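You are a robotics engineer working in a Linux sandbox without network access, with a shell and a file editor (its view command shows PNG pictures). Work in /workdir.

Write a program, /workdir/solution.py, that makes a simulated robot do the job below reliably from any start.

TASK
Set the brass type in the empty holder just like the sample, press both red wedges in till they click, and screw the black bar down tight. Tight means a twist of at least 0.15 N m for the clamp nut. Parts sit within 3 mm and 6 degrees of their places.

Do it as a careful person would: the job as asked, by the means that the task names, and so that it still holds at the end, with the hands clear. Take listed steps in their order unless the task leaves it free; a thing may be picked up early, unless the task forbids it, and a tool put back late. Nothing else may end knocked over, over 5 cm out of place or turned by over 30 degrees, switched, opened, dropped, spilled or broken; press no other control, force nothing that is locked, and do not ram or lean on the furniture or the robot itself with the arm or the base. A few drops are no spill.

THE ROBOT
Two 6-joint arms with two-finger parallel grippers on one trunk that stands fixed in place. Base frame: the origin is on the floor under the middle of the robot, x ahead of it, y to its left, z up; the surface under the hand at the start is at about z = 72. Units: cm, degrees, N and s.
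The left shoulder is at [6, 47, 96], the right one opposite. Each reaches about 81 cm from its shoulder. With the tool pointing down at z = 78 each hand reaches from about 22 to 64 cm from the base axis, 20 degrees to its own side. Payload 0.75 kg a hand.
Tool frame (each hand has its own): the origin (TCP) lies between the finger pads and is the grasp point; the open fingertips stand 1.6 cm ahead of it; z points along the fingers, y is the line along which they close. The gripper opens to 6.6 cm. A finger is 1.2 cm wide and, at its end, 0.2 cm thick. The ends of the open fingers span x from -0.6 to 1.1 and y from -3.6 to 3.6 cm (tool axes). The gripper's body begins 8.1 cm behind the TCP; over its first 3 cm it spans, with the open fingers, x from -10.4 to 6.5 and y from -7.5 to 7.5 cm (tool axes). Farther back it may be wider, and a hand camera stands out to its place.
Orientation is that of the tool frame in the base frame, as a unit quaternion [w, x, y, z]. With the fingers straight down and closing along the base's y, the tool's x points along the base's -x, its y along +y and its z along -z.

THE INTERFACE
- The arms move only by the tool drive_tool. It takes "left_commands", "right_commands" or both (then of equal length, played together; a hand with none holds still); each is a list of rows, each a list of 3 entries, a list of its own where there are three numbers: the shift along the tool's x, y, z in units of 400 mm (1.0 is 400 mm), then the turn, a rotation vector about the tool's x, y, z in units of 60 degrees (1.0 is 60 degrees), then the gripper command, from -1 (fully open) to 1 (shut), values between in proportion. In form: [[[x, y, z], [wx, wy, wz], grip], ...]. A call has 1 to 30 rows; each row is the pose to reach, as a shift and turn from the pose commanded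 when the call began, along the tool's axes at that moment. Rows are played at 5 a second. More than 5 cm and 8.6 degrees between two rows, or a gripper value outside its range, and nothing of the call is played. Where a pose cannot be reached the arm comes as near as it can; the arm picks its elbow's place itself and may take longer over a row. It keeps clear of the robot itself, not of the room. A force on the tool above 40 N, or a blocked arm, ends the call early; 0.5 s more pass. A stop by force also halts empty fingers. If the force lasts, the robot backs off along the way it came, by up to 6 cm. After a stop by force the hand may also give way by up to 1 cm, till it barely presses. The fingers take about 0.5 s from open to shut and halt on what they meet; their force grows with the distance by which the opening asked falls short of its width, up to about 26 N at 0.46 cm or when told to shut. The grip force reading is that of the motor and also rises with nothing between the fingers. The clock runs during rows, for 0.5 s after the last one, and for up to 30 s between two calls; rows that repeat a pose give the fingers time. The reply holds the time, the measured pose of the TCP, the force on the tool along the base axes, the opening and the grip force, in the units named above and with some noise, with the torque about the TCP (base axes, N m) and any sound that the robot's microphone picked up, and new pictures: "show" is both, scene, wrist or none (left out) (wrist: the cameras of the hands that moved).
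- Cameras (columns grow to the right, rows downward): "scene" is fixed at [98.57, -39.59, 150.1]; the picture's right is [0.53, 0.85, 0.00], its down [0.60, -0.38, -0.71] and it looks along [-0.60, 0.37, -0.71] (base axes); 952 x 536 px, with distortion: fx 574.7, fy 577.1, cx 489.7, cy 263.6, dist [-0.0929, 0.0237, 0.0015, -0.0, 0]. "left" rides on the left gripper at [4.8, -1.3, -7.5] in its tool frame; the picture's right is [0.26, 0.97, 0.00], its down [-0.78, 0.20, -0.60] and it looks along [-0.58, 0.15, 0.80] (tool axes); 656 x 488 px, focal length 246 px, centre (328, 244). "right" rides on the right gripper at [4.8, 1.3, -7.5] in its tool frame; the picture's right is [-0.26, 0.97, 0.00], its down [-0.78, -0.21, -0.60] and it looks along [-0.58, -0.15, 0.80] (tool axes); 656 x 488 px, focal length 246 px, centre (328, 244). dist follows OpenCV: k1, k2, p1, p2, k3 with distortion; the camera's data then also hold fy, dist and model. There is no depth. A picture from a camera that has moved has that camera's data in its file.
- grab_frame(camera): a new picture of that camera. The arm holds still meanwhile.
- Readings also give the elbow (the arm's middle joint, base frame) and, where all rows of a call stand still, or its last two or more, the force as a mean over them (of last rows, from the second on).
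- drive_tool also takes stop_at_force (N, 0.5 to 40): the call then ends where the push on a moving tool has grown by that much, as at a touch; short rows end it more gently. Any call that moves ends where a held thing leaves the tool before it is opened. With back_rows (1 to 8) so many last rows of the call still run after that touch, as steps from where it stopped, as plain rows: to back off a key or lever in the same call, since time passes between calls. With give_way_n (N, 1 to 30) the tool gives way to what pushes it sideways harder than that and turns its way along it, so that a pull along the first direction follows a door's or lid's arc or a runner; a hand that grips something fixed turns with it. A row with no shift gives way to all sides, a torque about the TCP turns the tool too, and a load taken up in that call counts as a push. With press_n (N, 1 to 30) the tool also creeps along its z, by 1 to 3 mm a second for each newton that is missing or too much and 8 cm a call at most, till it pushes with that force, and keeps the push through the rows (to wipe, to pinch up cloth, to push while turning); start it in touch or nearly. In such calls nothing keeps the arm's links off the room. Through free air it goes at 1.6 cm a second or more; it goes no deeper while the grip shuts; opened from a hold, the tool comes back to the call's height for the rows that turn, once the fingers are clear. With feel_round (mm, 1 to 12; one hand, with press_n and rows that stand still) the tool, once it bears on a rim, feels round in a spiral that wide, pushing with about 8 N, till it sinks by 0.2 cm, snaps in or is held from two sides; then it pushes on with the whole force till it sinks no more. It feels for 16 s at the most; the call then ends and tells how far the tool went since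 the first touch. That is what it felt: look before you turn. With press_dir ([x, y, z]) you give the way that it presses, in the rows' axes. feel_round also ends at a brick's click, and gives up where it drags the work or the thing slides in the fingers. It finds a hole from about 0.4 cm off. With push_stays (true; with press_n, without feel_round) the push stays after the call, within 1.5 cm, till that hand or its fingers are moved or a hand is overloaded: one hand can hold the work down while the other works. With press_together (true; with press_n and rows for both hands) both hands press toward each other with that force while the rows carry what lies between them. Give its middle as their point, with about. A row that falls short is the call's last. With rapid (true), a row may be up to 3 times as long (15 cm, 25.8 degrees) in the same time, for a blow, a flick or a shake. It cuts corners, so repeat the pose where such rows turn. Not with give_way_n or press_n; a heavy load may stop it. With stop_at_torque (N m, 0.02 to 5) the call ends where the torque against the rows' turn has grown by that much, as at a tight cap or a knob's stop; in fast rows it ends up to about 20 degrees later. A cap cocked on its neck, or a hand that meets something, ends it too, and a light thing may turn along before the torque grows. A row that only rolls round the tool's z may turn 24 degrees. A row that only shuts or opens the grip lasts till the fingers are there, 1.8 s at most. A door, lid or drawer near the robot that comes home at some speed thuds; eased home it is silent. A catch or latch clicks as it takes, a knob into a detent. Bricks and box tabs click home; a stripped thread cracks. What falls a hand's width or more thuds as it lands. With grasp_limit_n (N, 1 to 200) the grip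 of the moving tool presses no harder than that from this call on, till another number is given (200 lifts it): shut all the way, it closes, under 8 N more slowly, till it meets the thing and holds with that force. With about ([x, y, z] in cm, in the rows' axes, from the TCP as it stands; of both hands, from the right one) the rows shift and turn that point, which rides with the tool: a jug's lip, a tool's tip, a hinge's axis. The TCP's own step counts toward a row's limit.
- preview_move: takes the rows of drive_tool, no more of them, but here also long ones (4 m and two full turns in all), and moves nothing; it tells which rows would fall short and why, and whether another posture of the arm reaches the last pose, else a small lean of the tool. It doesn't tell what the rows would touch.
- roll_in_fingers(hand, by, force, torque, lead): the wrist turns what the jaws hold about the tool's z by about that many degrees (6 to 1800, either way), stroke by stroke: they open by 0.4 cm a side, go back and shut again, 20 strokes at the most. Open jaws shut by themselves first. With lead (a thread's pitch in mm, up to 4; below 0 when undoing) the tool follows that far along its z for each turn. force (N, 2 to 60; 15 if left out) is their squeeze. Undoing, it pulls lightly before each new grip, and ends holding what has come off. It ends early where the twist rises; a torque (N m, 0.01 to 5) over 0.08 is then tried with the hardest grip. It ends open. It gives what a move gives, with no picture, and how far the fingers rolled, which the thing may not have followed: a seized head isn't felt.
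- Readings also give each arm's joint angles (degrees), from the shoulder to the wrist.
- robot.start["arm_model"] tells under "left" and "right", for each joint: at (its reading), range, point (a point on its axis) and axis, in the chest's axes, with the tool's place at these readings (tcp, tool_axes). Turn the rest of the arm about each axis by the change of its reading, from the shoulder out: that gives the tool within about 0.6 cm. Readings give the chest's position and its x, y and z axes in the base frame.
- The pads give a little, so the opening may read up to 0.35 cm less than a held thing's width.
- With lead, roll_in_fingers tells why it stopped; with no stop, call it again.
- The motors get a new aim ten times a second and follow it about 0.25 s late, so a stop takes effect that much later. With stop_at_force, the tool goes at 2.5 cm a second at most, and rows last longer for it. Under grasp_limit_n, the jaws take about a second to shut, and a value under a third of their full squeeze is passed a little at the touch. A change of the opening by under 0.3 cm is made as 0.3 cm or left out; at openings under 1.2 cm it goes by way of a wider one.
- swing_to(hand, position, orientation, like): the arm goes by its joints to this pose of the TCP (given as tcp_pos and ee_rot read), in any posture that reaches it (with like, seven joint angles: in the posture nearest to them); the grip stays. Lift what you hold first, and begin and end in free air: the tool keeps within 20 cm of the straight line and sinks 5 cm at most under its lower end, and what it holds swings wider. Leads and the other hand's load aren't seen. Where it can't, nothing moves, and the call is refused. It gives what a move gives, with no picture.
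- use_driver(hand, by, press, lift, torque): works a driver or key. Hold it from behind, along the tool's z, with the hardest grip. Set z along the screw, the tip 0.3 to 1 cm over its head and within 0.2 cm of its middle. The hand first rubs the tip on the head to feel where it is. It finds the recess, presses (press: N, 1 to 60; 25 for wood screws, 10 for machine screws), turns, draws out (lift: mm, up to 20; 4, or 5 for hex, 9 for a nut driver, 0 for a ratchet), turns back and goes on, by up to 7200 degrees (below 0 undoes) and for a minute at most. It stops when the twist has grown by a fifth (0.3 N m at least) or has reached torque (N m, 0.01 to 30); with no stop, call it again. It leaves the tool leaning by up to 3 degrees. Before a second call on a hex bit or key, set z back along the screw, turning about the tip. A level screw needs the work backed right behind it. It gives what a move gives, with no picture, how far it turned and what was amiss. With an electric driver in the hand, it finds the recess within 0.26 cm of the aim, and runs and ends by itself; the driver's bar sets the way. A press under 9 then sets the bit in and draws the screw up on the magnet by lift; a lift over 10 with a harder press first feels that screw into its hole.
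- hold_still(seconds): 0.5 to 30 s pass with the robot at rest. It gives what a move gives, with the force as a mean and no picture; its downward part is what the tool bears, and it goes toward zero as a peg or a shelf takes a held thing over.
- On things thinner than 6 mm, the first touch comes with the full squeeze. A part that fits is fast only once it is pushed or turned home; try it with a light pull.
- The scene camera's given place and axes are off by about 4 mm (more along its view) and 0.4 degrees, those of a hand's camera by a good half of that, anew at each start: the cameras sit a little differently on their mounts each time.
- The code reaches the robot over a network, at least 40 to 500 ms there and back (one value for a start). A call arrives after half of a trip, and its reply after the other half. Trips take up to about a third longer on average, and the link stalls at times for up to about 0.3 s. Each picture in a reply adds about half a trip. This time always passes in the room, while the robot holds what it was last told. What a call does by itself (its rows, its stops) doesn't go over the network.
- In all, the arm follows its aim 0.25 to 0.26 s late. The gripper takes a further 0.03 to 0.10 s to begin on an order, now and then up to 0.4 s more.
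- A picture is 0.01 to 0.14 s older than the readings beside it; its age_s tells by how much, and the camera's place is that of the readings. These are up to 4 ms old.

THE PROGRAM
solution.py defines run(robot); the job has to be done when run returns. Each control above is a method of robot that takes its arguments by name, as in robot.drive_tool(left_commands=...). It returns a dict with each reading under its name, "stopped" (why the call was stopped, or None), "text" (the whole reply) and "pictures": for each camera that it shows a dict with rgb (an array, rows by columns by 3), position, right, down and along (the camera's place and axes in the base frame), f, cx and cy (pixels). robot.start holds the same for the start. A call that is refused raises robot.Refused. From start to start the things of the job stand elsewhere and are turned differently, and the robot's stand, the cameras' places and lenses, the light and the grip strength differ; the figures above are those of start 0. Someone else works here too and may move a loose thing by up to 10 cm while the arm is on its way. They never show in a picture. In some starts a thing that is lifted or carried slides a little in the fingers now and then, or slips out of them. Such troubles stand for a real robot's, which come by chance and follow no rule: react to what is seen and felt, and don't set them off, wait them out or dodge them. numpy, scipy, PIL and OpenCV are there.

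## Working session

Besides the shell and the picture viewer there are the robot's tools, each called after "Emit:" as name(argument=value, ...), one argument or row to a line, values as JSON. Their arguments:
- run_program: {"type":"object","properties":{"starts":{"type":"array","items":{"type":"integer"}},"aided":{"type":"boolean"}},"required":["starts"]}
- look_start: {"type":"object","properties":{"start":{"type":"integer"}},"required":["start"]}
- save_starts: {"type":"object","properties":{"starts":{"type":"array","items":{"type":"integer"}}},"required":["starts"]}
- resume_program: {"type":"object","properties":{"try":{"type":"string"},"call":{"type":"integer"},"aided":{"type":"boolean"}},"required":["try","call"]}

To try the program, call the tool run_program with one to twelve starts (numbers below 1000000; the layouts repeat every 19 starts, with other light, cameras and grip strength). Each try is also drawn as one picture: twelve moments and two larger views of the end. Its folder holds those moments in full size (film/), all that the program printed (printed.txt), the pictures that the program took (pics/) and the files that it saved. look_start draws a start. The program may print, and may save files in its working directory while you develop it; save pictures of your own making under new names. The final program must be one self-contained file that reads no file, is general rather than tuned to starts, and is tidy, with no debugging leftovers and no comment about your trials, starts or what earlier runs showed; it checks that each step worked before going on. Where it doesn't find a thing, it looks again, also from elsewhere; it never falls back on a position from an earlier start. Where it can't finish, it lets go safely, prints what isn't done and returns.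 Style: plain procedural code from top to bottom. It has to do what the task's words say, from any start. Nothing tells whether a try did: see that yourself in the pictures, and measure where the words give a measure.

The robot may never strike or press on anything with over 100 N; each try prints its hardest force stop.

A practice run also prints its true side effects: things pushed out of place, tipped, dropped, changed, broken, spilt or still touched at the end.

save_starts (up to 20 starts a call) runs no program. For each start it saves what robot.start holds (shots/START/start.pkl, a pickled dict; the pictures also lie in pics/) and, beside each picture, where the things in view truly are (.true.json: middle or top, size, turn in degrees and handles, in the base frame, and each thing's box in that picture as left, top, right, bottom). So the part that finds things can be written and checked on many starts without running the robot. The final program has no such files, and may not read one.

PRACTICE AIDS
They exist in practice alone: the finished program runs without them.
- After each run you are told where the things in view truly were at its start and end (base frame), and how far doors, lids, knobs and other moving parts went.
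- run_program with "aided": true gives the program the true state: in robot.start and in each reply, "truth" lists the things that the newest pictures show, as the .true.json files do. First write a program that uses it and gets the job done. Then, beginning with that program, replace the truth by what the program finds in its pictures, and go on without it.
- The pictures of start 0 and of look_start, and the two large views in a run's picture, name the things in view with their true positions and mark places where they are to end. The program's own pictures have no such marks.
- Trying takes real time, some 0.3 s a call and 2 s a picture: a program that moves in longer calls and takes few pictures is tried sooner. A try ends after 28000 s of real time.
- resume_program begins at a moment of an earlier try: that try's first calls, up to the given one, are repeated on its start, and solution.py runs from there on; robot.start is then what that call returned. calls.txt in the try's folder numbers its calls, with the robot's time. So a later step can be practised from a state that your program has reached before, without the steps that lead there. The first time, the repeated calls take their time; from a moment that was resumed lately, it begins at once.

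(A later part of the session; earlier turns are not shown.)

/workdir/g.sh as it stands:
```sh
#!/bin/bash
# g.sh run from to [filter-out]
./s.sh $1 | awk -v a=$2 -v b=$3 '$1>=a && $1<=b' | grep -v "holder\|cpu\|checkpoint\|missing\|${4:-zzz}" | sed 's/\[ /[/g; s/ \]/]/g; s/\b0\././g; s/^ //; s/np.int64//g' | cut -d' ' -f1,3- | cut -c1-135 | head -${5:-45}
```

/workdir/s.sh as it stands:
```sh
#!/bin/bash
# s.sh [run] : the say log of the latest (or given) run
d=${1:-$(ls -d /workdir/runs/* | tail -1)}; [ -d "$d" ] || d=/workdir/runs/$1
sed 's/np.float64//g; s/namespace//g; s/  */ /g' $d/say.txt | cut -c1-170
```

View /workdir/runs/053_start1022/film.png

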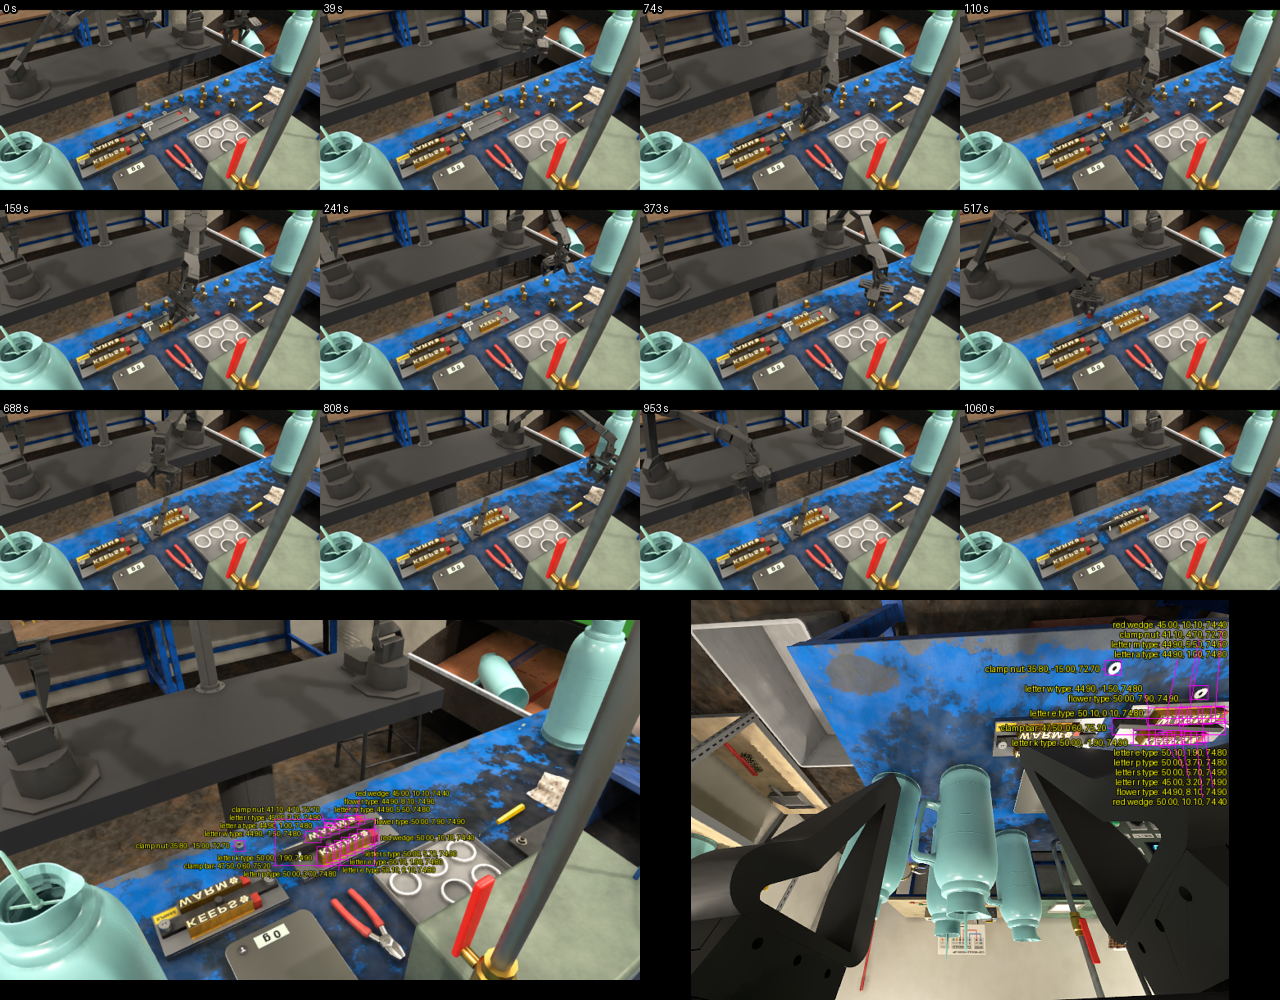

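```bash
cd /workdir && cat src/50*
```

```text
# ---------------------------------------------------------------- the parts

# A part's frame lies in the middle of its underside, as it stands in the holder. A type's x is its width.
WIDTH = {"K": 2.1, "E": 1.8, "P": 1.9, "S": 2., "W": 2.7, "A": 2.3, "R": 2.2, "M": 2.4, "flower": 2.5, "wedge": 1.6}
FOOT_HALF, FOOT_TOP, BODY_HALF, BODY_TOP, GLYPH_TOP = 1.4, .6, 1., 3.1, 3.27
WEDGE_HALF, WEDGE_TOP = 1.05, 2.4
BAR_LENGTH, BAR_HALF, BAR_TOP, BORE = 22.8, 1.35, 1., .36
KNOB_RADIUS, KNOB_FACE, KNOB_TOP = .8, .71, 2.4
NUT_RADIUS, NUT_FACE, NUT_TOP = 1.08, 1.01, 1.3
LETTERS = {  # Outlines of the mirrored letters in tenths of a mm, with the metal on their left.
    "E": "-67 -77 67 -77 67 77 -61 77 -61 51 31 51 31 15 -55 15 -55 -12 31 -12 31 -49 -67 -49",
    "K": "-82 -77 -39 -77 19 -8 41 -24 41 -77 79 -77 79 77 41 77 41 10 -34 77 -77 77 -7 12",
    "M": "-98 -77 -61 -77 -60 35 -16 -77 17 -77 60 35 61 -77 98 -77 98 77 43 77 0 -35 -43 77 -98 77",
    "W": "-66 -77 -25 -77 0 33 26 -77 67 -77 110 77 73 77 47 -40 20 77 -20 77 -47 -40 -73 77 -110 77",
    "A": "-93 -77 -52 -77 -35 -39 35 -39 52 -77 93 -77 25 77 -25 77, 0 48 25 -12 -25 -12",
    "P": "35 -77 71 -77 71 77 -14 77 -42 72 -60 60 -70 44 -72 20 -60 -5 -44 -17 -24 -23 35 -23,"
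         "35 50 35 3 -14 3 -27 9 -33 22 -31 35 -24 45 -10 50",
    "R": "-85 -77 -42 -77 0 -19 46 -19 46 -77 83 -77 83 77 -16 77 -48 72 -67 59 -78 38 -76 18 -62 -3 -40 -14,"
         "46 51 46 8 -16 8 -30 12 -39 22 -39 38 -30 47 -16 51",
    "S": "-58 66 -70 50 -71 40 -38 36 -22 51 9 54 23 50 30 42 30 34 23 26 13 22 -39 12 -59 4 -75 -14 -77 -32 -73 -49 "
         "-54 -67 -24 -77 8 -78 34 -74 59 -62 76 -42 75 -32 42 -28 29 -43 14 -50 -12 -51 -32 -45 -39 -37 -39 -28 "
         "-26 -17 32 -4 57 7 68 24 69 42 63 57 42 72 14 78 -10 79 -34 76"}
GLYPHS = {kind: [np.array(line.split(), float).reshape(-1, 2) / 100 for line in text.split(",")]
          for kind, text in LETTERS.items()}
GLYPHS["flower"] = [circle(*petal, .275, 12)[:, :2] for petal in circle(0, 0, 0, .575, 6)] + [circle(0, 0, 0, .2, 12)[:, :2]]
SOLIDS = {kind: [((-WIDTH[kind] / 2, -FOOT_HALF, 0), (WIDTH[kind] / 2, FOOT_HALF, FOOT_TOP)),
                 ((-WIDTH[kind] / 2, -BODY_HALF, 0), (WIDTH[kind] / 2, BODY_HALF, BODY_TOP))] for kind in GLYPHS}
SOLIDS["wedge"] = [((-WIDTH["wedge"] / 2, -WEDGE_HALF, 0), (WIDTH["wedge"] / 2, WEDGE_HALF, WEDGE_TOP))]
SOLIDS["nut"] = [((-NUT_RADIUS, -NUT_RADIUS, 0), (NUT_RADIUS, NUT_RADIUS, NUT_TOP))]
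SOLIDS["bar"] = [((-BAR_LENGTH / 2, -BAR_HALF, 0), (BAR_LENGTH / 2, BAR_HALF, BAR_TOP)),
                 ((-KNOB_RADIUS, -KNOB_RADIUS, 0), (KNOB_RADIUS, KNOB_RADIUS, KNOB_TOP))]
BRASS, RED, BRIGHTER = (.5, .5, -1, STEP), (1, -.7, -.3, STEP), (.3, .5, .2, STEP)
CUBE = np.array(list(itertools.product((-1, 1), repeat=3)))
UPSIDE_DOWN = shift(z=WEDGE_TOP) @ turn(1, 180)
ON_TABLE, ANYHOW = np.array([.3, .3, .02, .2, .2, 8]), np.array([.3, .3, .25, 5, 5, 5])


def part_boxes(kind, pose):
    return [box(pose, *span) for span in SOLIDS[kind]]


def part_corners(kind):
    return np.array([corner for span in SOLIDS[kind] for corner in itertools.product(*zip(*span))])


def centre_of(kind):
    return np.array([0, 0, SOLIDS[kind][-1][1][2] / 2])


@functools.cache
def glyph_edges(kind):
    return np.vstack([edge_points(np.c_[line, np.full(len(line), GLYPH_TOP)], BRIGHTER, .12) for line in GLYPHS[kind]])


def part_edges(kind, eye, silhouette=None, plain=False):
    """The edges of a part that show from an eye in the part's frame; if plain, those of its bare shape."""
    if kind == "holder":
        return holder_edges(eye)
    if kind == "wedge":
        half = [(.63, 0), (.79, .45), (.79, WEDGE_TOP)]
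        upright = turn(0, 90)
        return carry_edges(upright, prism_edges(half + [(-x, z) for x, z in half[::-1]], -WEDGE_HALF, WEDGE_HALF,
                                                carry(inverse(upright), eye), silhouette or RED, .08))
    if kind == "nut":
        face = NUT_TOP * (eye[2] > NUT_TOP / 2)
        bore = edge_points(circle(0, 0, face, BORE, 30)[::-1 if face else 1], BRIGHTER)
        if eye[2] - NUT_TOP > .6 * size(eye[:2]) and not plain:
            return np.vstack([edge_points(circle(0, 0, NUT_TOP, NUT_FACE, 60), CONTRAST), bore])
        return np.vstack([prism_edges(circle(0, 0, 0, NUT_RADIUS - .03, 48), 0, NUT_TOP, eye, CONTRAST), bore])
    if kind == "bar":
        slab = prism_edges(rectangle(-BAR_LENGTH / 2, BAR_LENGTH / 2, -BAR_HALF, BAR_HALF, 0), 0, BAR_TOP, eye, CONTRAST, .3)
        return np.vstack([slab[~behind(eye, slab[:, :3], part_boxes(kind, np.eye(4))[1:])],
                          edge_points(circle(0, 0, KNOB_TOP, KNOB_FACE, 40), (.8, .8, .4, STEP))]
                         + [edge_points(circle(x, 0, BAR_TOP, BORE)[::-1], BRIGHTER) for x in (-STUD_Y, STUD_Y)])
    half = [(FOOT_HALF, 0), (FOOT_HALF, FOOT_TOP), (BODY_HALF, FOOT_TOP), (BODY_HALF, BODY_TOP)]
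    sideways = turn(2, 90) @ turn(0, 90)
    edges = carry_edges(sideways, prism_edges(half + [(-y, z) for y, z in half[::-1]], -WIDTH[kind] / 2, WIDTH[kind] / 2,
                                              carry(inverse(sideways), eye), silhouette or BRASS))
    edges = edges[~behind(eye, edges[:, :3], part_boxes(kind, np.eye(4)))]
    if eye[2] - GLYPH_TOP > .3 * size(eye[:2]) and not plain:
        edges = np.vstack([edges[edges[:, 2] < BODY_TOP - .01], glyph_edges(kind)])
    return edges


def fit_part(views, kind, pose, spread=ON_TABLE, about=None, others=(), reaches=(4, 2.5, 2), silhouette=None):
    """Moves a part's pose onto the edges in the views, within spreads along the axes of a frame.

    Gives the pose, the share of its visible edges that were found, and how far off they lie.
    """
    about = frame(pose[:3, 3]) if about is None else about
    local, step, spread = inverse(about) @ pose, np.zeros(6), np.array(spread)
    for reach in reaches:
        sights, shown = [], 0
        for view in views:
            eye = view.pose[:3, 3]
            edges = part_edges(kind, carry(inverse(pose), eye), silhouette)
            points = carry(pose, edges[:, :3])
            edges = edges[in_sight(view, project(view, points)) & ~behind(eye, points, others, .05)]
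            if len(edges):
                found, normal, strength = find_edges(view, pose, edges, reach)
                sights.append((view, edges[strength > 9, :3], found[strength > 9], normal[strength > 9]))
                shown += len(edges)
        if shown < 20:
            return pose, 0., 1.

        def misses(change):
            moved = about @ nudged(np.eye(4), (step + change) * spread) @ local
            return np.concatenate([((project(view, carry(moved, points)) - found) * normal).sum(1)
                                   for view, points, found, normal in sights])

        for tolerance in (reach / 2, reach / 4, reach / 4):
            miss, slope = slopes(misses, 6)
            weight = .5 / (1 + (miss / tolerance)**2)
            step = step - np.linalg.solve(slope.T @ (slope * weight[:, None]) + np.eye(6), slope.T @ (weight * miss) + step)
        pose = about @ nudged(np.eye(4), step * spread) @ local
    return pose, (abs(miss) < 1).sum() / shown, float((miss**2).clip(0, 1).sum() / (len(miss) + 1e-6))


def ranked_fits(views, kind, guesses, spread, others):
    """Scores and poses of a part's fits from several guesses, the best first."""
    fits = [fit_part(views, kind, guess, spread, others=others, reaches=(10, 6, 3, 2),
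                     silhouette=None if kind == "wedge" else CONTRAST) for guess in guesses]
    return sorted([(share * (1 - misfit), pose) for pose, share, misfit in fits] + [(0., np.eye(4))], key=lambda fit: -fit[0])


@functools.cache
def face_drawing(kind):
    drawing = np.zeros((161, 161), np.uint8)
    lines = GLYPHS.get(kind) or [circle(0, 0, 0, radius)[:, :2] for radius in (NUT_FACE, BORE)]
    cv2.fillPoly(drawing, [((line * 50 + 80) * 16).astype(np.int32) for line in lines], 255, cv2.LINE_AA, 4)
    return cv2.GaussianBlur(drawing.astype(np.float32), (0, 0), 3)


def standardized(values):
    values = values - values.mean(-1, keepdims=True)
    return values / (size(values)[..., None] + 1e-6)


def face_match(view, kind, pose):
    """How well the top of a type or nut shows its pattern; 0 where it is out of sight."""
    if kind == "nut":
        points = grid(-1, 1, -1, 1, NUT_TOP, .07)
        points = points[size(points[..., :2]) < 1]
    else:
        points = grid(.1 - WIDTH[kind] / 2, WIDTH[kind] / 2 - .1, -.9, .9, GLYPH_TOP, .06).reshape(-1, 3)
    pixels = project(view, carry(pose, points))
    shows = in_sight(view, pixels)
    if shows.mean() < .75:
        return 0.
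    seen, drawn = sample(view.image, pixels[None, shows])[0], sample(face_drawing(kind), points[None, shows, :2] * 50 + 80)[0]
    return float(standardized(seen @ BRIGHTER[:3]) @ standardized(drawn))


def spot_faces(view, kinds, level, zone, others=()):
    """Finds upright types or nuts that stand at a level, by the patterns on their tops."""
    top = NUT_TOP if kinds == ["nut"] else GLYPH_TOP
    places = grid(*zone, level + top, 1 / 7)
    pixels, eye = project(view, places), view.pose[:3, 3]
    picture = sample(view.image, pixels) @ np.float32(BRIGHTER[:3])
    shows = in_sight(view, pixels) & (size(places - eye) < min(36, 2 * (eye[2] - level - top)))
    contrast = cv2.blur(picture**2, (11, 11)) - cv2.blur(picture, (11, 11))**2
    rows, columns = np.nonzero((cv2.erode(shows.astype(np.uint8), np.ones((13, 13))) > 0)[7:-7, 7:-7] & (contrast > 150)[7:-7, 7:-7])
    patch = grid(-1, 1, -1, 1, 0, 1 / 7)
    disc = size(patch) < 1.03
    choices = list(itertools.product(kinds, range(0, 360 if top == GLYPH_TOP else 1, 10)))
    patterns = np.array([sample(face_drawing(kind), carry(turn(2, -yaw), patch)[..., :2] * 50 + 80)[disc] for kind, yaw in choices])
    patches = np.lib.stride_tricks.sliding_window_view(picture, (15, 15))[rows, columns][:, disc]
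    scores = standardized(patches) @ standardized(patterns).T
    places, best, finds = places[rows + 7, columns + 7] - (0, 0, top), scores.max(1), []
    while len(best) and best.max() > .6:
        place = places[best.argmax()]
        near = np.flatnonzero(size(places - place) < .45)
        best[size(places - place) < .5] = 0
        if behind(eye, place[None] + (0, 0, top), others)[0]:
            continue
        ranks, trials = scores[near].max(0), []
        while len(trials) < 4 and ranks.max() > scores[near].max() - .2:
            kind, yaw = choices[ranks.argmax()]
            pose = frame(places[near[scores[near, ranks.argmax()].argmax()]]) @ turn(2, yaw)
            pose, share, _ = fit_part([view], kind, pose, others=others, reaches=(2.5, 2))
            trials.append(Record(kind=kind, pose=pose, share=share, match=face_match(view, kind, pose)))
            ranks[[kind == other and abs((angle - yaw + 180) % 360 - 180) < 45 for other, angle in choices]] = -1
        find = max(trials, key=lambda trial: trial.match)
        if find.kind == "flower":
            fits = [fit_part([view], "flower", find.pose @ turn(2, yaw), others=others, reaches=(2.5, 2)) for yaw in (0, 60, 120)]
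            find.pose, find.share, _ = max(fits, key=lambda fit: fit[1])
        if find.match > .72 and find.share > (.75 if find.kind == "nut" else .3 if find.match > .85 else .55):
            finds.append(find)
            best[size(places - place) < 1.4] = 0
    return finds


def resting_poses(kind):
    """A part's poses on the table, each with its middle over the origin: upright, and on each of its four sides."""
    lean = 90 + np.degrees(np.arctan2(FOOT_HALF - BODY_HALF, BODY_TOP - FOOT_TOP)) * (kind in GLYPHS)
    tips = [np.eye(4), turn(1, 90), turn(0, lean), turn(1, -90), turn(0, -lean)]
    corners = [carry(tip, part_corners(kind)) for tip in tips]
    return [shift(*-(c.max(0) + c.min(0))[:2] / 2, -c[:, 2].min()) @ tip for tip, c in zip(tips, corners)]


def draw_boxes(picture, view, boxes, corner=(0, 0)):
    for pose, half in boxes:
        points = carry(pose, CUBE * half)
        if carry(inverse(view.pose), points)[:, 2].min() > 1:
            hull = cv2.convexHull((16 * (project(view, points) - corner)).astype(np.int32))
            cv2.fillConvexPoly(picture, hull, 1, shift=4)
    return picture


def tint(view, kind):
    """Where a view shows the colour of a kind of part: red, bright steel, dark grey or brass."""
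    red, green, blue = cv2.split(cv2.GaussianBlur(view.image, (0, 0), .8))
    if kind == "nut":
        return (np.minimum(red, blue) - 160).clip(0, 30) / 30
    if kind == "bar":
        blueness = np.log((blue + 15) / (red + 15))
        return np.exp(-((blueness - blueness.clip(-.2, 0)) / .14)**2) * (red < 170)
    if kind == "wedge":
        return np.minimum(red - 1.5 * green - 5, blue + 25 - .8 * green).clip(0, 12) / 12
    return np.minimum(np.minimum(red + 12, 1.5 * green) - 1.3 * blue - 12, 2.4 * green - red).clip(0, 12) / 12


def covered(view, others):
    return cv2.dilate(draw_boxes(view.hidden.copy(), view, others), np.ones((5, 5)))


def blots(view, colour, zone, least):
    """The places where a patch of a colour, about as large as a part, shows over the table."""
    places, eye = grid(*zone, 1., .25), view.pose[:3, 3]
    cover = cv2.GaussianBlur(sample(colour, project(view, places)) * (size(places - eye) < min(36, 2 * eye[2])), (0, 0), 3)
    while cover.max() > least:
        place = places[np.unravel_index(cover.argmax(), cover.shape)]
        cover[size(places - place) < 2.2] = 0
        yield place


def spot_wedges(view, zone, others=()):
    """Finds wedges on the table by their red outlines."""
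    colour, finds = tint(view, "wedge") * (1 - covered(view, others)), []
    for place in blots(view, colour, zone, .62):
        centre = project(view, place)
        half = int(2.8 * view.focal[0] / carry(inverse(view.pose), place)[2])
        slack, corner = half // 3, centre.round() - half
        window = cv2.getRectSubPix(colour, (2 * (half + slack) + 1,) * 2, tuple(corner + half))
        trials = []
        for rest in resting_poses("wedge")[:3]:
            best = (0, None)
            for yaw in range(0, 180, 10):
                pose = shift(*place[:2]) @ turn(2, yaw) @ rest
                score = likeness(window, draw_boxes(np.zeros((2 * half + 1,) * 2, np.uint8), view, part_boxes("wedge", pose), corner))
                if score.max() > best[0]:
                    offset = np.array(np.unravel_index(score.argmax(), score.shape))[::-1] - slack
                    rays = np.c_[([centre, centre + offset] - view.centre) / view.focal, [1, 1]]
                    best = (score.max(), frame(np.diff(on_plane(view.pose, rays, 1.), axis=0)[0]) @ pose)
            if best[0] > .6:
                pose, share, _ = fit_part([view], "wedge", best[1], others=others, reaches=(3, 2, 2))
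                trials.append(Record(kind="wedge", pose=pose, share=share, match=share * best[0]))
        find = max(trials, key=lambda trial: trial.match, default=None)
        if find and find.share > .65:
            finds.append(find)
    return finds


def straight_edges(view, count=12):
    """For each of some directions, how many pixels away the nearest straight edge of that direction lies."""
    image, (y, x) = np.log(view.image + 30), np.mgrid[-9:10, -9:10]
    rows, columns = np.indices(image.shape[:2])
    strengths, crests = [], []
    for angle in np.arange(count) * np.pi / count:
        across, along = y * np.cos(angle) - x * np.sin(angle), x * np.cos(angle) + y * np.sin(angle)
        kernel = across * np.exp(-across**2 / 2 - along**2 / 32)
        strength = np.sqrt((cv2.filter2D(image, -1, np.float32(kernel / kernel.clip(0).sum()))**2).sum(-1))
        beside = [sample(strength, np.dstack([columns - side * np.sin(angle), rows + side * np.cos(angle)])) for side in (-1, 1)]
        strengths.append(strength)
        crests.append(strength >= np.maximum(*beside))
    edges = np.array(crests) & (strengths > np.maximum(.25, .85 * np.max(strengths, 0)))
    return np.array([cv2.distanceTransform(np.uint8(~found), cv2.DIST_L2, 3) for found in edges])


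@functools.cache
def outlines(kind, count=36):
    """Directions all round a part's middle; for each, some points of the edges that show from there, and their length."""
    ways = unit(np.random.default_rng(0).normal(size=(400, 3)))
    shown = [part_edges(kind, centre_of(kind) + 16 * way, plain=True) for way in ways]
    edges = np.float32([rows[np.linspace(0, len(rows) - 1, count).astype(int), :6] for rows in shown])
    lengths = np.array([size(np.cross(rows[:, 3:6], way)).sum() for rows, way in zip(shown, ways)])
    return ways, edges[..., :3] - np.float32(centre_of(kind)), edges[..., 3:], lengths / lengths.mean()


def distinct(poses, step):
    """The first of each lot of poses that are alike."""
    cells = np.c_[poses[:, :3, 3], 2 * poses[:, :3, 2], 2 * abs(poses[:, :3, 0])] // step
    return poses[np.sort(np.unique(cells, axis=0, return_index=True)[1])]


def drop_poses(kind, poses, boxes):
    """Raises or lowers poses of a part's middle till the part touches the table or the boxes."""
    origin, ground = poses[:, :3, 3].mean(0), np.zeros((481, 481), np.float32)
    for corners in sorted((carry(pose, CUBE * half) for pose, half in boxes), key=lambda corners: corners[:, 2].max()):
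        cv2.fillConvexPoly(ground, cv2.convexHull(np.int32((corners - origin)[:, :2] * 10 + 240.5)), corners[:, 2].max())
    skin = np.vstack([np.linspace(a, b, int(size(a - b) / .8) + 2) for a, b in itertools.combinations(part_corners(kind), 2) if (a != b).sum() == 1])
    spots = np.float32(np.unique(skin, axis=0) - centre_of(kind)) @ np.float32(np.swapaxes(poses[:, :3, :3], 1, 2)) + np.float32(poses[:, None, :3, 3])
    poses[:, 2, 3] += (sample(cv2.erode(ground, np.ones((5, 5))), (spots - origin)[..., :2] * 10 + 240) - spots[..., 2]).max(1)
    return poses


def locate_stray(views, kind, place, parts, holder):
    """The score and the pose of a part that has come to rest anyhow near a place, on the table or on other things.

    Many poses are dropped there, and those that fit the pictures' edges and colours best are varied further.
    """
    ways, points, directions, lengths = outlines(kind)
    corners, random, maps = np.float32(part_corners(kind) - centre_of(kind)), state.random, []
    for view in views:
        red, _, blue = cv2.split(view.image)
        hidden = covered(view, parts)
        colour = cv2.GaussianBlur((tint(view, kind) - np.float32(blue > 1.25 * red + 10)) * (1 - hidden), (0, 0), 2)
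        shade = np.pad(np.where(view.hidden, 99, hidden * STUD_TOP - 1)[1:-1, 1:-1], 1, constant_values=99)
        maps.append((straight_edges(view) * size(view.pose[:3, 3] - place) / view.focal[0], colour, shade))

    def rate(poses, slack):
        axes, places = np.float32(np.swapaxes(poses[:, :3, :3], 1, 2)), np.float32(poses[:, None, :3, 3])
        scores = -.04 * poses[:, 2, 3]
        for view, (distances, colour, shade) in zip(views, maps):
            way = (((view.pose[:3, 3] - places) @ poses[:, :3, :3])[:, 0] @ ways.T).argmax(1)
            spots = points[way] @ axes + places
            pixels = project(view, spots)
            along = project(view, spots + .1 * directions[way] @ axes) - pixels
            slant = np.rint(np.arctan2(along[..., 1], along[..., 0]) / np.pi * len(distances)).astype(int) % len(distances)
            x, y = np.moveaxis(pixels.round().clip(0, np.array(shade.shape[::-1]) - 1).astype(int), -1, 0)
            fit = (np.exp(-(distances[slant, y, x] / slack)**2) - .3) * (spots[..., 2] > shade[y, x])
            scores += fit.mean(1) * lengths[way] + .3 * sample(colour, project(view, .6 * corners @ axes + places)).mean(1)
        return scores / len(views)

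    def varied(poses, scatter):
        swing = np.degrees(1 / np.sqrt((corners**2).sum(1).max() - (corners**2).max(0)))
        steps = random.normal(0, scatter, (len(poses), 6)) * np.r_[1, 1, 1, swing]
        return drop_poses(kind, poses @ nudged(np.eye(4), steps), parts + holder)

    rests = np.array(resting_poses(kind) + [turn(0, 180)])[:1 if kind == "bar" else 6, :3, :3]
    lots = [varied(frame(place + random.normal(0, 1.3, (24000, 3))) @ turn(2, random.uniform(0, 360, 24000))
                   @ frame(axes=random.choice(rests, 24000)), scatter) for scatter in (0, 0, .45, .45, .9, .9)]
    poses, scores = np.vstack(lots), np.hstack([rate(lot, .4) for lot in lots])
    for scatter, slack in ((.3, .3), (.2, .22), (.12, .16), (.08, .12)):
        poses = varied(np.repeat(distinct(poses[np.argsort(-scores)[:4000]], 2 * scatter)[:500], 40, 0), scatter)
        scores = rate(poses, slack)
    poses = distinct(poses[np.argsort(-scores)[:2000]], .5)[:12]
    score, pose = ranked_fits(views, kind, poses @ frame(-centre_of(kind)), ANYHOW, parts + holder)[0]
    return score if kind == "bar" else scores.max(), pose


def which_way_up(view, pose, others=()):
    """Points along a wedge toward its plain end, the longer the clearer the bevel shows."""
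    fits = [fit_part([view], "wedge", pose @ flip, ON_TABLE * [1, 1, 3, 2, 2, 1], others=others, reaches=(2.5, 2))
            for flip in (np.eye(4), UPSIDE_DOWN)]
    return pose[:3, 2] * np.clip(fits[1][2] - fits[0][2], -.2, .2) * (max(fits[0][1], fits[1][1]) > .8)


def spot_bar(view, zone, others=()):
    """Finds the bar, a dark grey strip on the blue table."""
    places = grid(zone[0] - 13, zone[1] + 13, zone[2] - 13, zone[3] + 13, BAR_TOP, 1 / 3)
    pixels = project(view, places)
    shows = in_sight(view, pixels) & ~behind(view.pose[:3, 3], places.reshape(-1, 3), others).reshape(places.shape[:2])
    shows &= size(places - view.pose[:3, 3]) < 2.5 * view.pose[2, 3]
    grey = np.float32(np.where(shows, sample(tint(view, "bar"), pixels) - .4, 0))
    scores, yaws = [], range(0, 180, 2)
    for yaw in yaws:
        x, y, _ = np.moveaxis(abs(carry(turn(2, -yaw), grid(-13, 13, -13, 13, 0, 1 / 3))), -1, 0)
        inside, around = (x < BAR_LENGTH / 2) & (y < BAR_HALF), (x < BAR_LENGTH / 2 + 1.4) & (y < BAR_HALF + 1.4)
        pattern = inside / inside.sum() - (around & ~inside) / (around & ~inside).sum()
        scores.append(cv2.matchTemplate(grey, np.float32(pattern), cv2.TM_CCORR))
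    scores, places = np.array(scores), places[39:-39, 39:-39] * (1, 1, 0)
    for _ in range(6):
        k, i, j = np.unravel_index(scores.argmax(), scores.shape)
        pose, share, _ = fit_part([view], "bar", frame(places[i, j]) @ turn(2, yaws[k]), ON_TABLE * [3, 3, 1, 1, 1, 1],
                                  others=others, reaches=(8, 4, 2.5, 2))
        if share > .8 and scores.max() > .3:
            return [Record(kind="bar", pose=pose, share=share, match=share * scores.max())]
        scores[:, size(places - places[i, j]) < 5] = 0
    return []
```

```bash
cd /workdir && cat src/60*
```

```text
# ---------------------------------------------------------------- moving about and looking

# Loose parts are sought in ZONE. The rest of the bench, behind the work and to its sides, is kept clear of.
ZONE = (-18, 14, -48, 54)
BENCH = [box(np.eye(4), (10.5, -38, 0), (60, -14, 3.2)), box(np.eye(4), (11, -14, 0), (60, 26, 2.6)),
         box(np.eye(4), (8.5, -70, 0), (60, -39, 36)), box(np.eye(4), (18, 33, 0), (60, 70, 60)),
         box(np.eye(4), (26, -70, 0), (60, 70, 60))]
TIP = np.array([.22, 0, 1.75])
PALM = np.vstack([grid(-4, 6.5, -7.5, 7.5, -8.1, 1.5).reshape(-1, 3)[::3], rectangle(-4, 6.5, -7.5, 7.5, -8.1),
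                  grid(-10.5, -10.5, -3, 3, -9.5, 1)[0], grid(-11.5, -11.5, -3, 3, -11.6, 1)[0],
                  grid(-7.5, -7.5, -3, 3, -8.8, 1.5)[0], rectangle(-4, 4, -4, 4, -20)])
PARKED = np.array([10, -30, 110, 0, 90, 0.])
TRAVEL_HEIGHT = 6.


def hand_points(opening):
    """Points all over the gripper, in the tool's frame."""
    points = [PALM]
    for side in (-1, 1):
        rings = finger_corners(opening, side)
        rings = np.concatenate([np.linspace(rings[0], rings[1], 8), rings[2:]])
        points += [rings.reshape(-1, 3), ((rings[:, ::2] + rings[:, 1::2]) / 2).reshape(-1, 3)]
    return np.vstack(points)


def all_boxes(parts):
    return [solid for part in parts for solid in part_boxes(part.kind, part.pose)]


def obstacles(without=None):
    return all_boxes(part for part in state.parts if part is not without and not part.hand) + holder_boxes() + state.sample_boxes


def clearance(poses, points, boxes, enough=1.):
    """For each pose, how far the points that ride on it stay from the table, the bench and the boxes."""
    spots = np.float32(points @ np.swapaxes(poses[:, :3, :3], 1, 2) + poses[:, None, :3, 3])
    least = spots[..., 2].min(1).clip(None, enough)
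    low = spots[..., 2] < 5 + enough
    for solids, chosen in ((boxes + BENCH[:2], low), (BENCH[2:], spots[..., 0] > 8 - enough)):
        owners, (x, y, z) = np.nonzero(chosen)[0], spots[chosen].T.copy()
        for pose, half in solids:
            span = abs(pose[:3, :3]) @ half + enough
            near = np.flatnonzero((abs(y - pose[1, 3]) < span[1]) & (abs(x - pose[0, 3]) < span[0]))
            beyond = abs((np.c_[x[near], y[near], z[near]] - pose[:3, 3]) @ pose[:3, :3]) - half
            np.minimum.at(least, owners[near], size(beyond.clip(0)) + beyond.max(1).clip(None, 0))
    return least


def tool_now(hand):
    return tool_pose(hand, state.joints[hand])


def held_by(hand):
    return next((part for part in state.parts if part.hand == hand), None)


def riding_points(hand):
    part = held_by(hand)
    points = hand_points(state.opening[hand])
    return np.vstack([points, carry(inverse(part.grasp), part_corners(part.kind))]) if part else points


def move(hand, tools, speed=8., forces=(), **options):
    """Moves the tool straight through true poses, pushing at each with a force (N) if given."""
    corners, line, pushes = [tool_now(hand)] + list(tools), [], []
    forces = np.vstack([np.zeros(3), *forces, np.zeros((len(tools) - len(forces), 3))])
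    for i in range(len(tools)):
        step = gap(corners[i], corners[i + 1])
        count = int(max(size(step[:3]), size(step[3:]) / 6)) + 1
        line += list(nudged(corners[i], np.arange(1, count + 1)[:, None] / count * step))
        pushes += list(np.linspace(forces[i], forces[i + 1], count + 1)[1:])
    joints = joints_for(hand, np.array(line))
    if joint_room(joints[-1]) < -2:
        raise Trouble("a pose is out of reach")
    path = [q + COMPLIANCE * np.degrees(push @ jacobian(q, TIP)[:3]) / 100
            for q, push in zip(joints, pushes) if joint_room(q) >= -2]
    return follow(hand, path, speed, **options)


def ease(hand):
    """Takes the push off a hand and leaves it where it is."""
    play(hand, [state.joints[hand] - SAG * weight_torques(hand, state.joints[hand])])


def settle(hand, tool, within=(.2, .2, .2, 9), point=TIP, tries=4):
    """Moves on toward a pose till a point of the tool is near enough to its place, and its yaw too."""
    goal, extra, last = tool @ frame(point), np.zeros(6), np.zeros(6)
    for _ in range(tries):
        miss = gap(tool_now(hand) @ frame(point), goal)
        if (abs(miss[[0, 1, 2, 5]]) < within).all():
            break
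        extra, last = np.where(miss * last > .01, extra + .5 * miss, extra / 2).clip(-.3, .3), miss
        move(hand, [nudged(goal, extra) @ frame(np.negative(point))])
    say('settled', _, gap(goal, tool_now(hand) @ frame(point))[[0, 1, 2, 5]])  # DEV


def set_jaws(hand, opening, rows=3):
    state.asked[hand] = float(np.clip(opening, 0, FULL_OPENING))
    play(hand, [state.aim[hand]] * rows)


def rise(hand, speed=8.):
    """Lifts the hand and what it holds straight up, above everything on the table."""
    tool = tool_now(hand)
    height = TRAVEL_HEIGHT - carry(tool, riding_points(hand))[:, 2].min()
    if height > .7:
        joints = joints_for(hand, shift(z=np.linspace(0, height, 6)[1:]) @ tool)
        for i in np.flatnonzero(joint_room(joints) < 0):
            joints[i] = (joints[i - 1] if i else state.joints[hand]) - [0, height / 5, 0, 0, 0, 0]
        follow(hand, joints, speed)


def travel(hand, goal):
    """Takes a hand through free air to joint readings, a part without tipping it. The other hand gets out of the way."""
    other = HANDS[hand == "left"]
    if goal is not PARKED and abs(state.joints[other] - PARKED).max() > 8:
        travel(other, PARKED)
    rise(hand)
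    path, points = np.linspace(state.joints[hand], goal, 17), riding_points(hand)
    step = gap(tool_now(hand), tool_pose(hand, goal))
    for way_round in (1 - 360 / max(size(step[3:]), 1), 1) if held_by(hand) else ():
        level = joints_for(hand, nudged(tool_now(hand), np.linspace(0, step * np.repeat((1, way_round), 3), 17)))
        if joint_room(level[1:-1]).min() > 0 and abs(np.diff(level, axis=0)).max() < 35:
            path = level
    for _ in range(60):
        tools = tool_pose(hand, path[1:-1])
        low = (points @ tools[:, 2, :3].T + tools[:, 2, 3]).min(0) < TRAVEL_HEIGHT + np.minimum(
            2, .08 * abs(goal - path[0]).max()) * np.sin(np.arange(1, 16) * np.pi / 16) - .5
        tight = low | (clearance(tools, points, [], 2.) < 2) | (joint_room(path[1:-1]) < -1)
        if not tight.any():
            break
        path[1:-1, 1] -= np.convolve(tight, [.3, .7, .3], "same").clip(0, 1) * .7
    follow(hand, path[1:], 22., rest=2)


def sight_holder(view, near):
    """Moves a view's pose so that it is exact near a point of the holder, if enough of that shows."""
    others = all_boxes(state.parts)
    pose, share, _ = fit_part([view], "holder", np.eye(4), np.array([.25, .25, .2, .4, .4, .4]), frame(near), others, (12, 7, 4, 2))
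    say('holder', share, gap(frame(near), pose @ frame(near)))  # DEV
    if share > .8:
        view.pose = exact = inverse(pose) @ view.pose
        if sight_camera(view, ((3, 2),), others):
            calibrate()
        view.pose = exact


def look_down(hand, near):
    """Opens a hand and takes its picture, made exact near a point of the holder."""
    if state.asked[hand] < FULL_OPENING:
        set_jaws(hand, FULL_OPENING, 2)
    view = snap(hand)
    sight_holder(view, near)
    return view


def look(points, weights, distance, favour=lambda eyes: 1):
    """Takes the picture that shows most of the weighted points. Gives it, and how well it shows each."""
    best, count, random = (0, None), 1500, state.random
    for hand in HANDS:
        mount = state.model.arms[hand].mount
        tools = (turn(2, random.uniform(-180, 180, count)) @ turn(1, 180 - random.uniform(0, 45, count))
                 @ turn(2, random.uniform(-180, 180, count)))
        rays = np.c_[random.uniform(-.4, .4, count), random.uniform(-.65, -.45, count), np.ones(count)]
        aimed = carry(mount, rays / size(rays)[:, None] * distance)
        targets = points[random.choice(len(points), count, p=weights / weights.sum())]
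        tools[:, :3, 3] = targets - (tools[:, :3, :3] @ aimed[..., None])[..., 0]
        joints, riding = joints_for(hand, tools), hand_points(FULL_OPENING)
        usable = (joint_room(joints) > 4) & ((riding @ tools[:, 2, :3].T + tools[:, 2, 3]).min(0) > TRAVEL_HEIGHT - .5)
        usable[usable] = clearance(tools[usable], riding, [], 2.5) > 2.4
        cameras, joints = tools[usable] @ mount, joints[usable]
        rays = points - cameras[:, None, :3, 3]
        x, y, z = np.moveaxis(rays @ cameras[:, :3, :3], -1, 0)
        shown = (abs(x) < 1.15 * z) & (y > -.88 * z) & (y < -.3 * z)
        shown = shown * np.clip((-rays[..., 2] / size(rays) - .55) / .3, 0, 1) * np.clip(3.6 - 2.3 * size(rays) / distance, 0, 1)
        effort = abs(joints - state.joints[hand]).max(1, initial=0) + 60 * (abs(state.joints[hand] - PARKED).max() < 8)
        scores = shown @ weights * favour(cameras[:, :3, 3]) / (1 + effort / 500)
        if scores.max(initial=0) > best[0]:
            best = (scores.max(), hand, joints[scores.argmax()], shown[scores.argmax()])
    if not best[0]:
        raise Trouble("no camera can be brought to see the place")
    state.asked[best[1]] = FULL_OPENING
    travel(*best[1:3])
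    view = snap(best[1])
    wide = [(22, 0)] * all(evidence.hand != view.hand for evidence in state.evidence)
    if sight_camera(view, wide + [(8, 0), (3, 3), (3, 2)], all_boxes(state.parts) + state.sample_boxes):
        calibrate()
    return view, best[3]


def unlike(views, place, eyes):
    """How far the eyes' lines of sight to a place are from those of some views."""
    apart = [size(unit(eyes - place) - unit(view.pose[:3, 3] - place)) for view in views]
    return np.min([np.full(len(eyes), .7)] + apart, 0)


def look_closely(place, views, others):
    """Takes a picture of a place, past the other things and from another side than some views."""
    view = look(place[None], np.ones(1), 16, lambda eyes: unlike(views, place, eyes) * np.where(behind(place, eyes, others, .1), .2, 1))[0]
    if (abs(place[:2]) < (HOLDER_X + 2, HOLDER_Y + 2)).all():
        sight_holder(view, place)
    return view


# ---------------------------------------------------------------- knowing where the parts are

def middle(part):
    return carry(part.pose, centre_of(part.kind))


def beside_holder(part):
    return size((abs(middle(part)[:2]) - (HOLDER_X, HOLDER_Y)).clip(0))


def part_room(part, step=np.eye(4)):
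    """How far a part stays from the table and the other things, once it is moved by a step."""
    points = np.vstack([np.linspace(a, b, 7) for a, b in itertools.combinations(part_corners(part.kind), 2)])
    return clearance((step @ part.pose)[None], points, obstacles(part))[0]


def in_full_sight(view, part):
    points = carry(part.pose, np.r_[part_corners(part.kind), [(0, 0, 1)]])
    eye, top = view.pose[:3, 3], points[:, 2] > points[:, 2].mean()
    return (in_sight(view, project(view, points), 12).all() and size(points[-1] - eye) < min(27, 1.5 * eye[2])
            and not behind(eye, points[top], obstacles(part)).any())


def take_stock(view, zone=ZONE):
    """Brings the list of loose parts up to date with a view."""
    fixed = holder_boxes() + state.sample_boxes + [
        solid for part in state.parts if part.placed or part.hand for solid in part_boxes(part.kind, part.pose)]
    finds = spot_faces(view, list(GLYPHS), 0, zone, fixed) + spot_faces(view, ["nut"], 0, zone, fixed)
    finds += spot_wedges(view, zone, fixed) + spot_bar(view, ZONE, fixed)
    finds = [find for find in finds if beside_holder(find) > .6]
    loose = [part for part in state.parts if not (part.placed or part.hand) and beside_holder(part) > 0]
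    for find in finds:
        find.worth = find.match / size(middle(find) - view.pose[:3, 3])
        same = [part for part in loose if size(middle(part) - middle(find)) < 1.4 or part.kind == find.kind == "bar"]
        part = same[0] if same else Record(**vars(find), hand=None, placed=False, up=np.zeros(3))
        if not same:
            state.parts.append(part)
        elif find.worth > part.worth or size(middle(part) - middle(find)) > .5:
            vars(part).update(vars(find))
        if part.kind == "wedge":
            part.up = part.pose[:3, 2] * (part.pose[:3, 2] @ (part.up + which_way_up(view, find.pose, fixed)))
            part.pose = part.pose @ UPSIDE_DOWN if part.pose[:3, 2] @ part.up < 0 else part.pose
    for part in loose:
        if all(size(middle(part) - middle(find)) > 1.4 for find in finds) and in_full_sight(view, part):
            if fit_part([view], part.kind, part.pose, others=obstacles(part))[1] < .6:
                state.parts = [other for other in state.parts if other is not part]


def missing():
    return state.wanted - Counter(part.kind for part in state.parts)


def stray_places(view):
    """Where a view shows the colour of a missing part, or a nut on the holder, with no known part there."""
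    known = all_boxes(state.parts) + state.sample_boxes + BENCH[:2]
    marks = [box(shift(x, 6.15, FLOOR), (-1, -.75, 0), (1, .75, .01)) for x in (-ROW_X, ROW_X)]
    zone, places = np.add(ZONE, (2.5, -2.5, 0, 0)), []
    for kind in {"flower" if kind in GLYPHS else kind for kind in missing()} - {"bar"}:
        hidden = covered(view, known + (holder_boxes() if kind == "nut" else marks))
        places += blots(view, tint(view, kind) * (1 - hidden), zone, .3)
    for level in (RIM, RIM + BAR_TOP, FLOOR + GLYPH_TOP) if "nut" in missing() else ():
        finds = spot_faces(view, ["nut"], level, (-7, 7, -14, 14))
        places += [middle(find) for find in finds if all(size(middle(find) - middle(part)) > 1.5 for part in state.parts)]
    return places


def seek_stray(place):
    """Looks at a place from three sides, for a missing part that has toppled or fallen onto something."""
    views, fits, place = [], [], place + (0, 0, 1)
    while missing() and len(views) < 3:
        views.append(look_closely(place, views, obstacles()))
        take_stock(views[-1])
    for kind in missing():
        part = Record(kind=kind, pose=frame(place - centre_of(kind)), hand=None, placed=False, up=np.zeros(3), worth=1.)
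        for _ in range(2):
            start = middle(part)
            score, part.pose = locate_stray(views, kind, start, all_boxes(state.parts) + state.sample_boxes, holder_boxes())
            if size(middle(part) - start) < 2:
                break
        say('stray', kind, place, float(score), gap(np.eye(4), part.pose), float(part_room(part)))  # DEV
        if score > .3 and all(size(middle(part) - middle(other)) > 1.2 for other in state.parts):
            fits.append((score, part))
    if fits:
        part = max(fits, key=lambda fit: fit[0])[1]
        if part.kind in ("nut", "wedge") and part.pose[2, 2] < -.7:
            part.pose = part.pose @ shift(z=2 * centre_of(part.kind)[2]) @ turn(1, 180)
        state.parts.append(part)
        state.last_seen = middle(part)


def survey(near=None):
    """Looks over the table, first near a place if one is given, till every part is accounted for."""
    points = grid(ZONE[0] + 3, ZONE[1] - 4, ZONE[2] + 5, ZONE[3] - 6, 2., 2.5).reshape(-1, 3)
    weights = np.ones(len(points)) if near is None else .02 + np.exp(-(size(points - near * (1, 1, 0)) / 10)**2)
    tried = []
    for count in range(24):
        if not missing():
            return
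        say('missing', *missing())  # DEV
        view, shown = look(points, weights, 23)
        weights *= 1 - .9 * shown
        take_stock(view)
        places = stray_places(view) if near is not None or count > 7 else []
        if near is not None and count % 6 == 2:
            places, tried = places + [near.clip(None, (99, 99, 2))], []
        for place in places:
            if missing() and all(size(place - old) > 2.5 for old in tried):
                seek_stray(place)
                tried.append(place)
    if missing():
        raise Lost("not to be found: " + ", ".join(missing()))
```

```bash
cd /workdir && ./g.sh 053_start1023 660 760 'zzz' 60; echo ...; ./g.sh 053_start1023 760 1010 'settled' 50
```

```text
662 settled 0 [.03 -.05 .08 -.2]
666 TROUBLE stopped in row 6 (right hand): the held thing left the tool; the commanded pose is now the measured one
670 plan nut right 6.23 [-6.08 -30.76 . -.01 -. -.] tilt 7.5 w 2.16 [-13. -1. . -. -. -165.]
673 settled 0 [.11 .03 .17 .15]
677 in hand nut .37 2.07 [.07 .05 -.11 .03 -.17 .01]
680 plan nut left 1.76 [-13. -.98 . -. -. -165.] tilt 22.5 w 2.16 False
684 settled 0 [.1 .07 .13 .39]
688 in hand nut .54 2.06 [.02 .04 .3 -.02 -.01 -.01]
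688 way 8 [. 10.2 4.5 -. -. -150.] .94
688 first [. 10.2 4.5] askew .0 [-33.62 55.62 55.11 -11.03 49.54 -146.19]
692 settled 3 [.02 .01 -.09 -.24]
692 settled 0 [.02 .01 .11 -.24]
694 settled 1 [.02 -.01 -.01 -.08]
695 settled 0 [-.04 .02 -. -.09]
696 settled 0 [-.06 .04 .07 -.01]
697 settled 0 [-.03 .03 .04 .06]
698 in hand nut .63 2.06 [.04 .01 -.08 -.01 .08 -.]
698 holes [-.04 .03 -.6]
702 stroke left 15 30.0
705 settled 0 [.04 .18 .09 -.03]
707 TROUBLE the fingers missed the nut
710 stroke left 15 30.0
714 settled 1 [-. -.01 .11 .02]
716 TROUBLE the fingers missed the nut
719 stroke left 15 30.0
723 settled 1 [-.03 -.02 -.09 .04]
725 turned 105.0 .0 True 2.01 [-.01 10.21 4.01] [-.02 .01 .]
729 settled 2 [.04 .12 -.05 .06]
731 turned 105.0 105.0 True 2.01 [-.06 10.23 4.06] [-.02 -.04 .06]
733 settled 0 [.05 .07 .16 -.19]
735 TROUBLE the fingers missed the nut
738 stroke left 15 30.0
742 settled 1 [.01 -.16 .08 .13]
744 turned 105.0 .0 True 2.01 [-.03 10.16 4.07] [-.01 -.03 .]
747 settled 1 [.12 .06 .17 .22]
749 TROUBLE the fingers missed the nut
752 stroke left 15 30.0
758 settled 3 [.05 .04 -.08 -.06]
760 turned 105.0 .0 True 2.07 [-.06 10.16 3.97] [. -.01 -.01]
...
760 turned 105.0 .0 True 2.07 [-.06 10.16 3.97] [. -.01 -.01]
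766 turned 105.0 105.0 True 2.01 [-.05 10.15 4.1] [-.02 -.08 .07]
771 turned 105.0 210.0 True 2.01 [-.06 10.17 3.98] [-.03 -.02 .03]
777 turned 105.0 315.0 True 2.02 [-.05 10.09 3.97] [. -.01 .04]
781 turned 105.0 420.0 True 2.01 [.02 10.12 4.] [.01 -.02 .04]
787 turned 105.0 525.0 True 2.06 [.01 10.13 3.91] [. -.03 .]
791 turned 105.0 630.0 True 2.01 [-.06 10.07 3.99] [-.03 . .06]
796 turned 105.0 735.0 True 2.07 [.01 10.04 3.91] [.01 .01 .01]
800 turned 105.0 840.0 True 2.02 [-.07 10.04 3.9] [-.02 .02 -.03]
805 turned 105.0 945.0 True 2.07 [-.01 10.06 3.79] [-.01 -.02 .03]
810 turned 105.0 1050.0 True 2.02 [-.07 10.11 3.79] [.06 .01 .06]
814 turned 105.0 1155.0 True 2.06 [-.05 10.06 3.79] [.03 .02 .03]
824 turned 105.0 1260.0 True 2.04 [-.03 10.15 3.77] [. .02 .1]
830 turned 105.0 1365.0 True 2.06 [-.03 10.04 3.71] [.04 . .06]
837 turned 105.0 1470.0 True 2.02 [. 10.24 3.63] [. -.02 .03]
843 turned 105.0 1575.0 True 2.07 [-.06 9.99 3.64] [-.03 .01 .05]
850 turned 105.0 1680.0 True 2.04 [-.01 10.1 3.64] [.02 .02 .01]
858 turned 105.0 1785.0 True 2.07 [-.07 10.17 3.59] [-.01 .01 .06]
863 turned 105.0 1890.0 True 2.04 [-.04 10.14 3.53] [.04 . .05]
869 turned 105.0 1995.0 True 2.07 [-.03 10.1 3.53] [-.01 -.04 .03]
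874 turned 105.0 2100.0 True 2.04 [-.06 10.08 3.58] [. -.02 .03]
880 turned 105.0 2205.0 True 2.07 [.01 9.99 3.58] [. .03 .02]
885 turned 105.0 2310.0 True 2.04 [-.04 10.11 3.5] [.01 .02 -.02]
890 turned 105.0 2415.0 True 2.07 [-.05 10.11 3.59] [. -.02 .05]
895 turned 105.0 2520.0 True 2.04 [-.02 10.12 3.56] [. -.01 .05]
901 turned 105.0 2625.0 True 2.07 [-.02 10.1 3.5] [-.01 -.02 .06]
909 turned 105.0 2730.0 True 2.02 [-.07 10.19 3.66] [.02 -.04 .05]
914 turned 105.0 2835.0 True 2.07 [-.07 10.09 3.63] [.04 .01 .06]
920 turned 105.0 2940.0 True 2.02 [-. 10.15 3.59] [-.01 .02 .05]
926 turned 105.0 3045.0 True 2.07 [-.04 10.05 3.63] [.02 .02 .04]
931 turned 105.0 3150.0 True 2.06 [-.05 10.06 3.62] [-.02 . .02]
937 turned 105.0 3255.0 True 2.07 [-.03 10.12 3.57] [-.01 . .05]
942 turned 105.0 3360.0 True 2.06 [-.06 10.15 3.57] [-.02 . .05]
948 turned 105.0 3465.0 True 2.06 [-.07 10.06 3.63] [-.01 -.02 .07]
952 turned 105.0 3570.0 True 2.06 [-.03 10.07 3.62] [-.05 -.06 .02]
958 turned 105.0 3675.0 True 2.06 [-.06 10.09 3.55] [.06 -.02 .04]
966 turned 105.0 3780.0 True 2.06 [-.02 10.17 3.61] [.01 -.01 .01]
971 turned 105.0 3885.0 True 2.06 [-.01 10.07 3.62] [.02 .04 .01]
977 turned 105.0 3990.0 True 2.07 [-.07 10.1 3.63] [.04 -.08 .]
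984 turned 105.0 4095.0 True 2.02 [.02 10.22 3.43] [. -.02 .05]
990 turned 105.0 4200.0 True 2.07 [-.06 10.2 3.58] [.01 -.01 .06]
994 turned 105.0 4305.0 True 2.04 [-.06 10.09 3.62] [-.02 -.04 .03]
1001 turned 105.0 4410.0 True 2.07 [-.04 10.17 3.5] [.05 -.05 .03]
1003 TROUBLE the nut is not down tight
1005 stroke left 15 30.0
```

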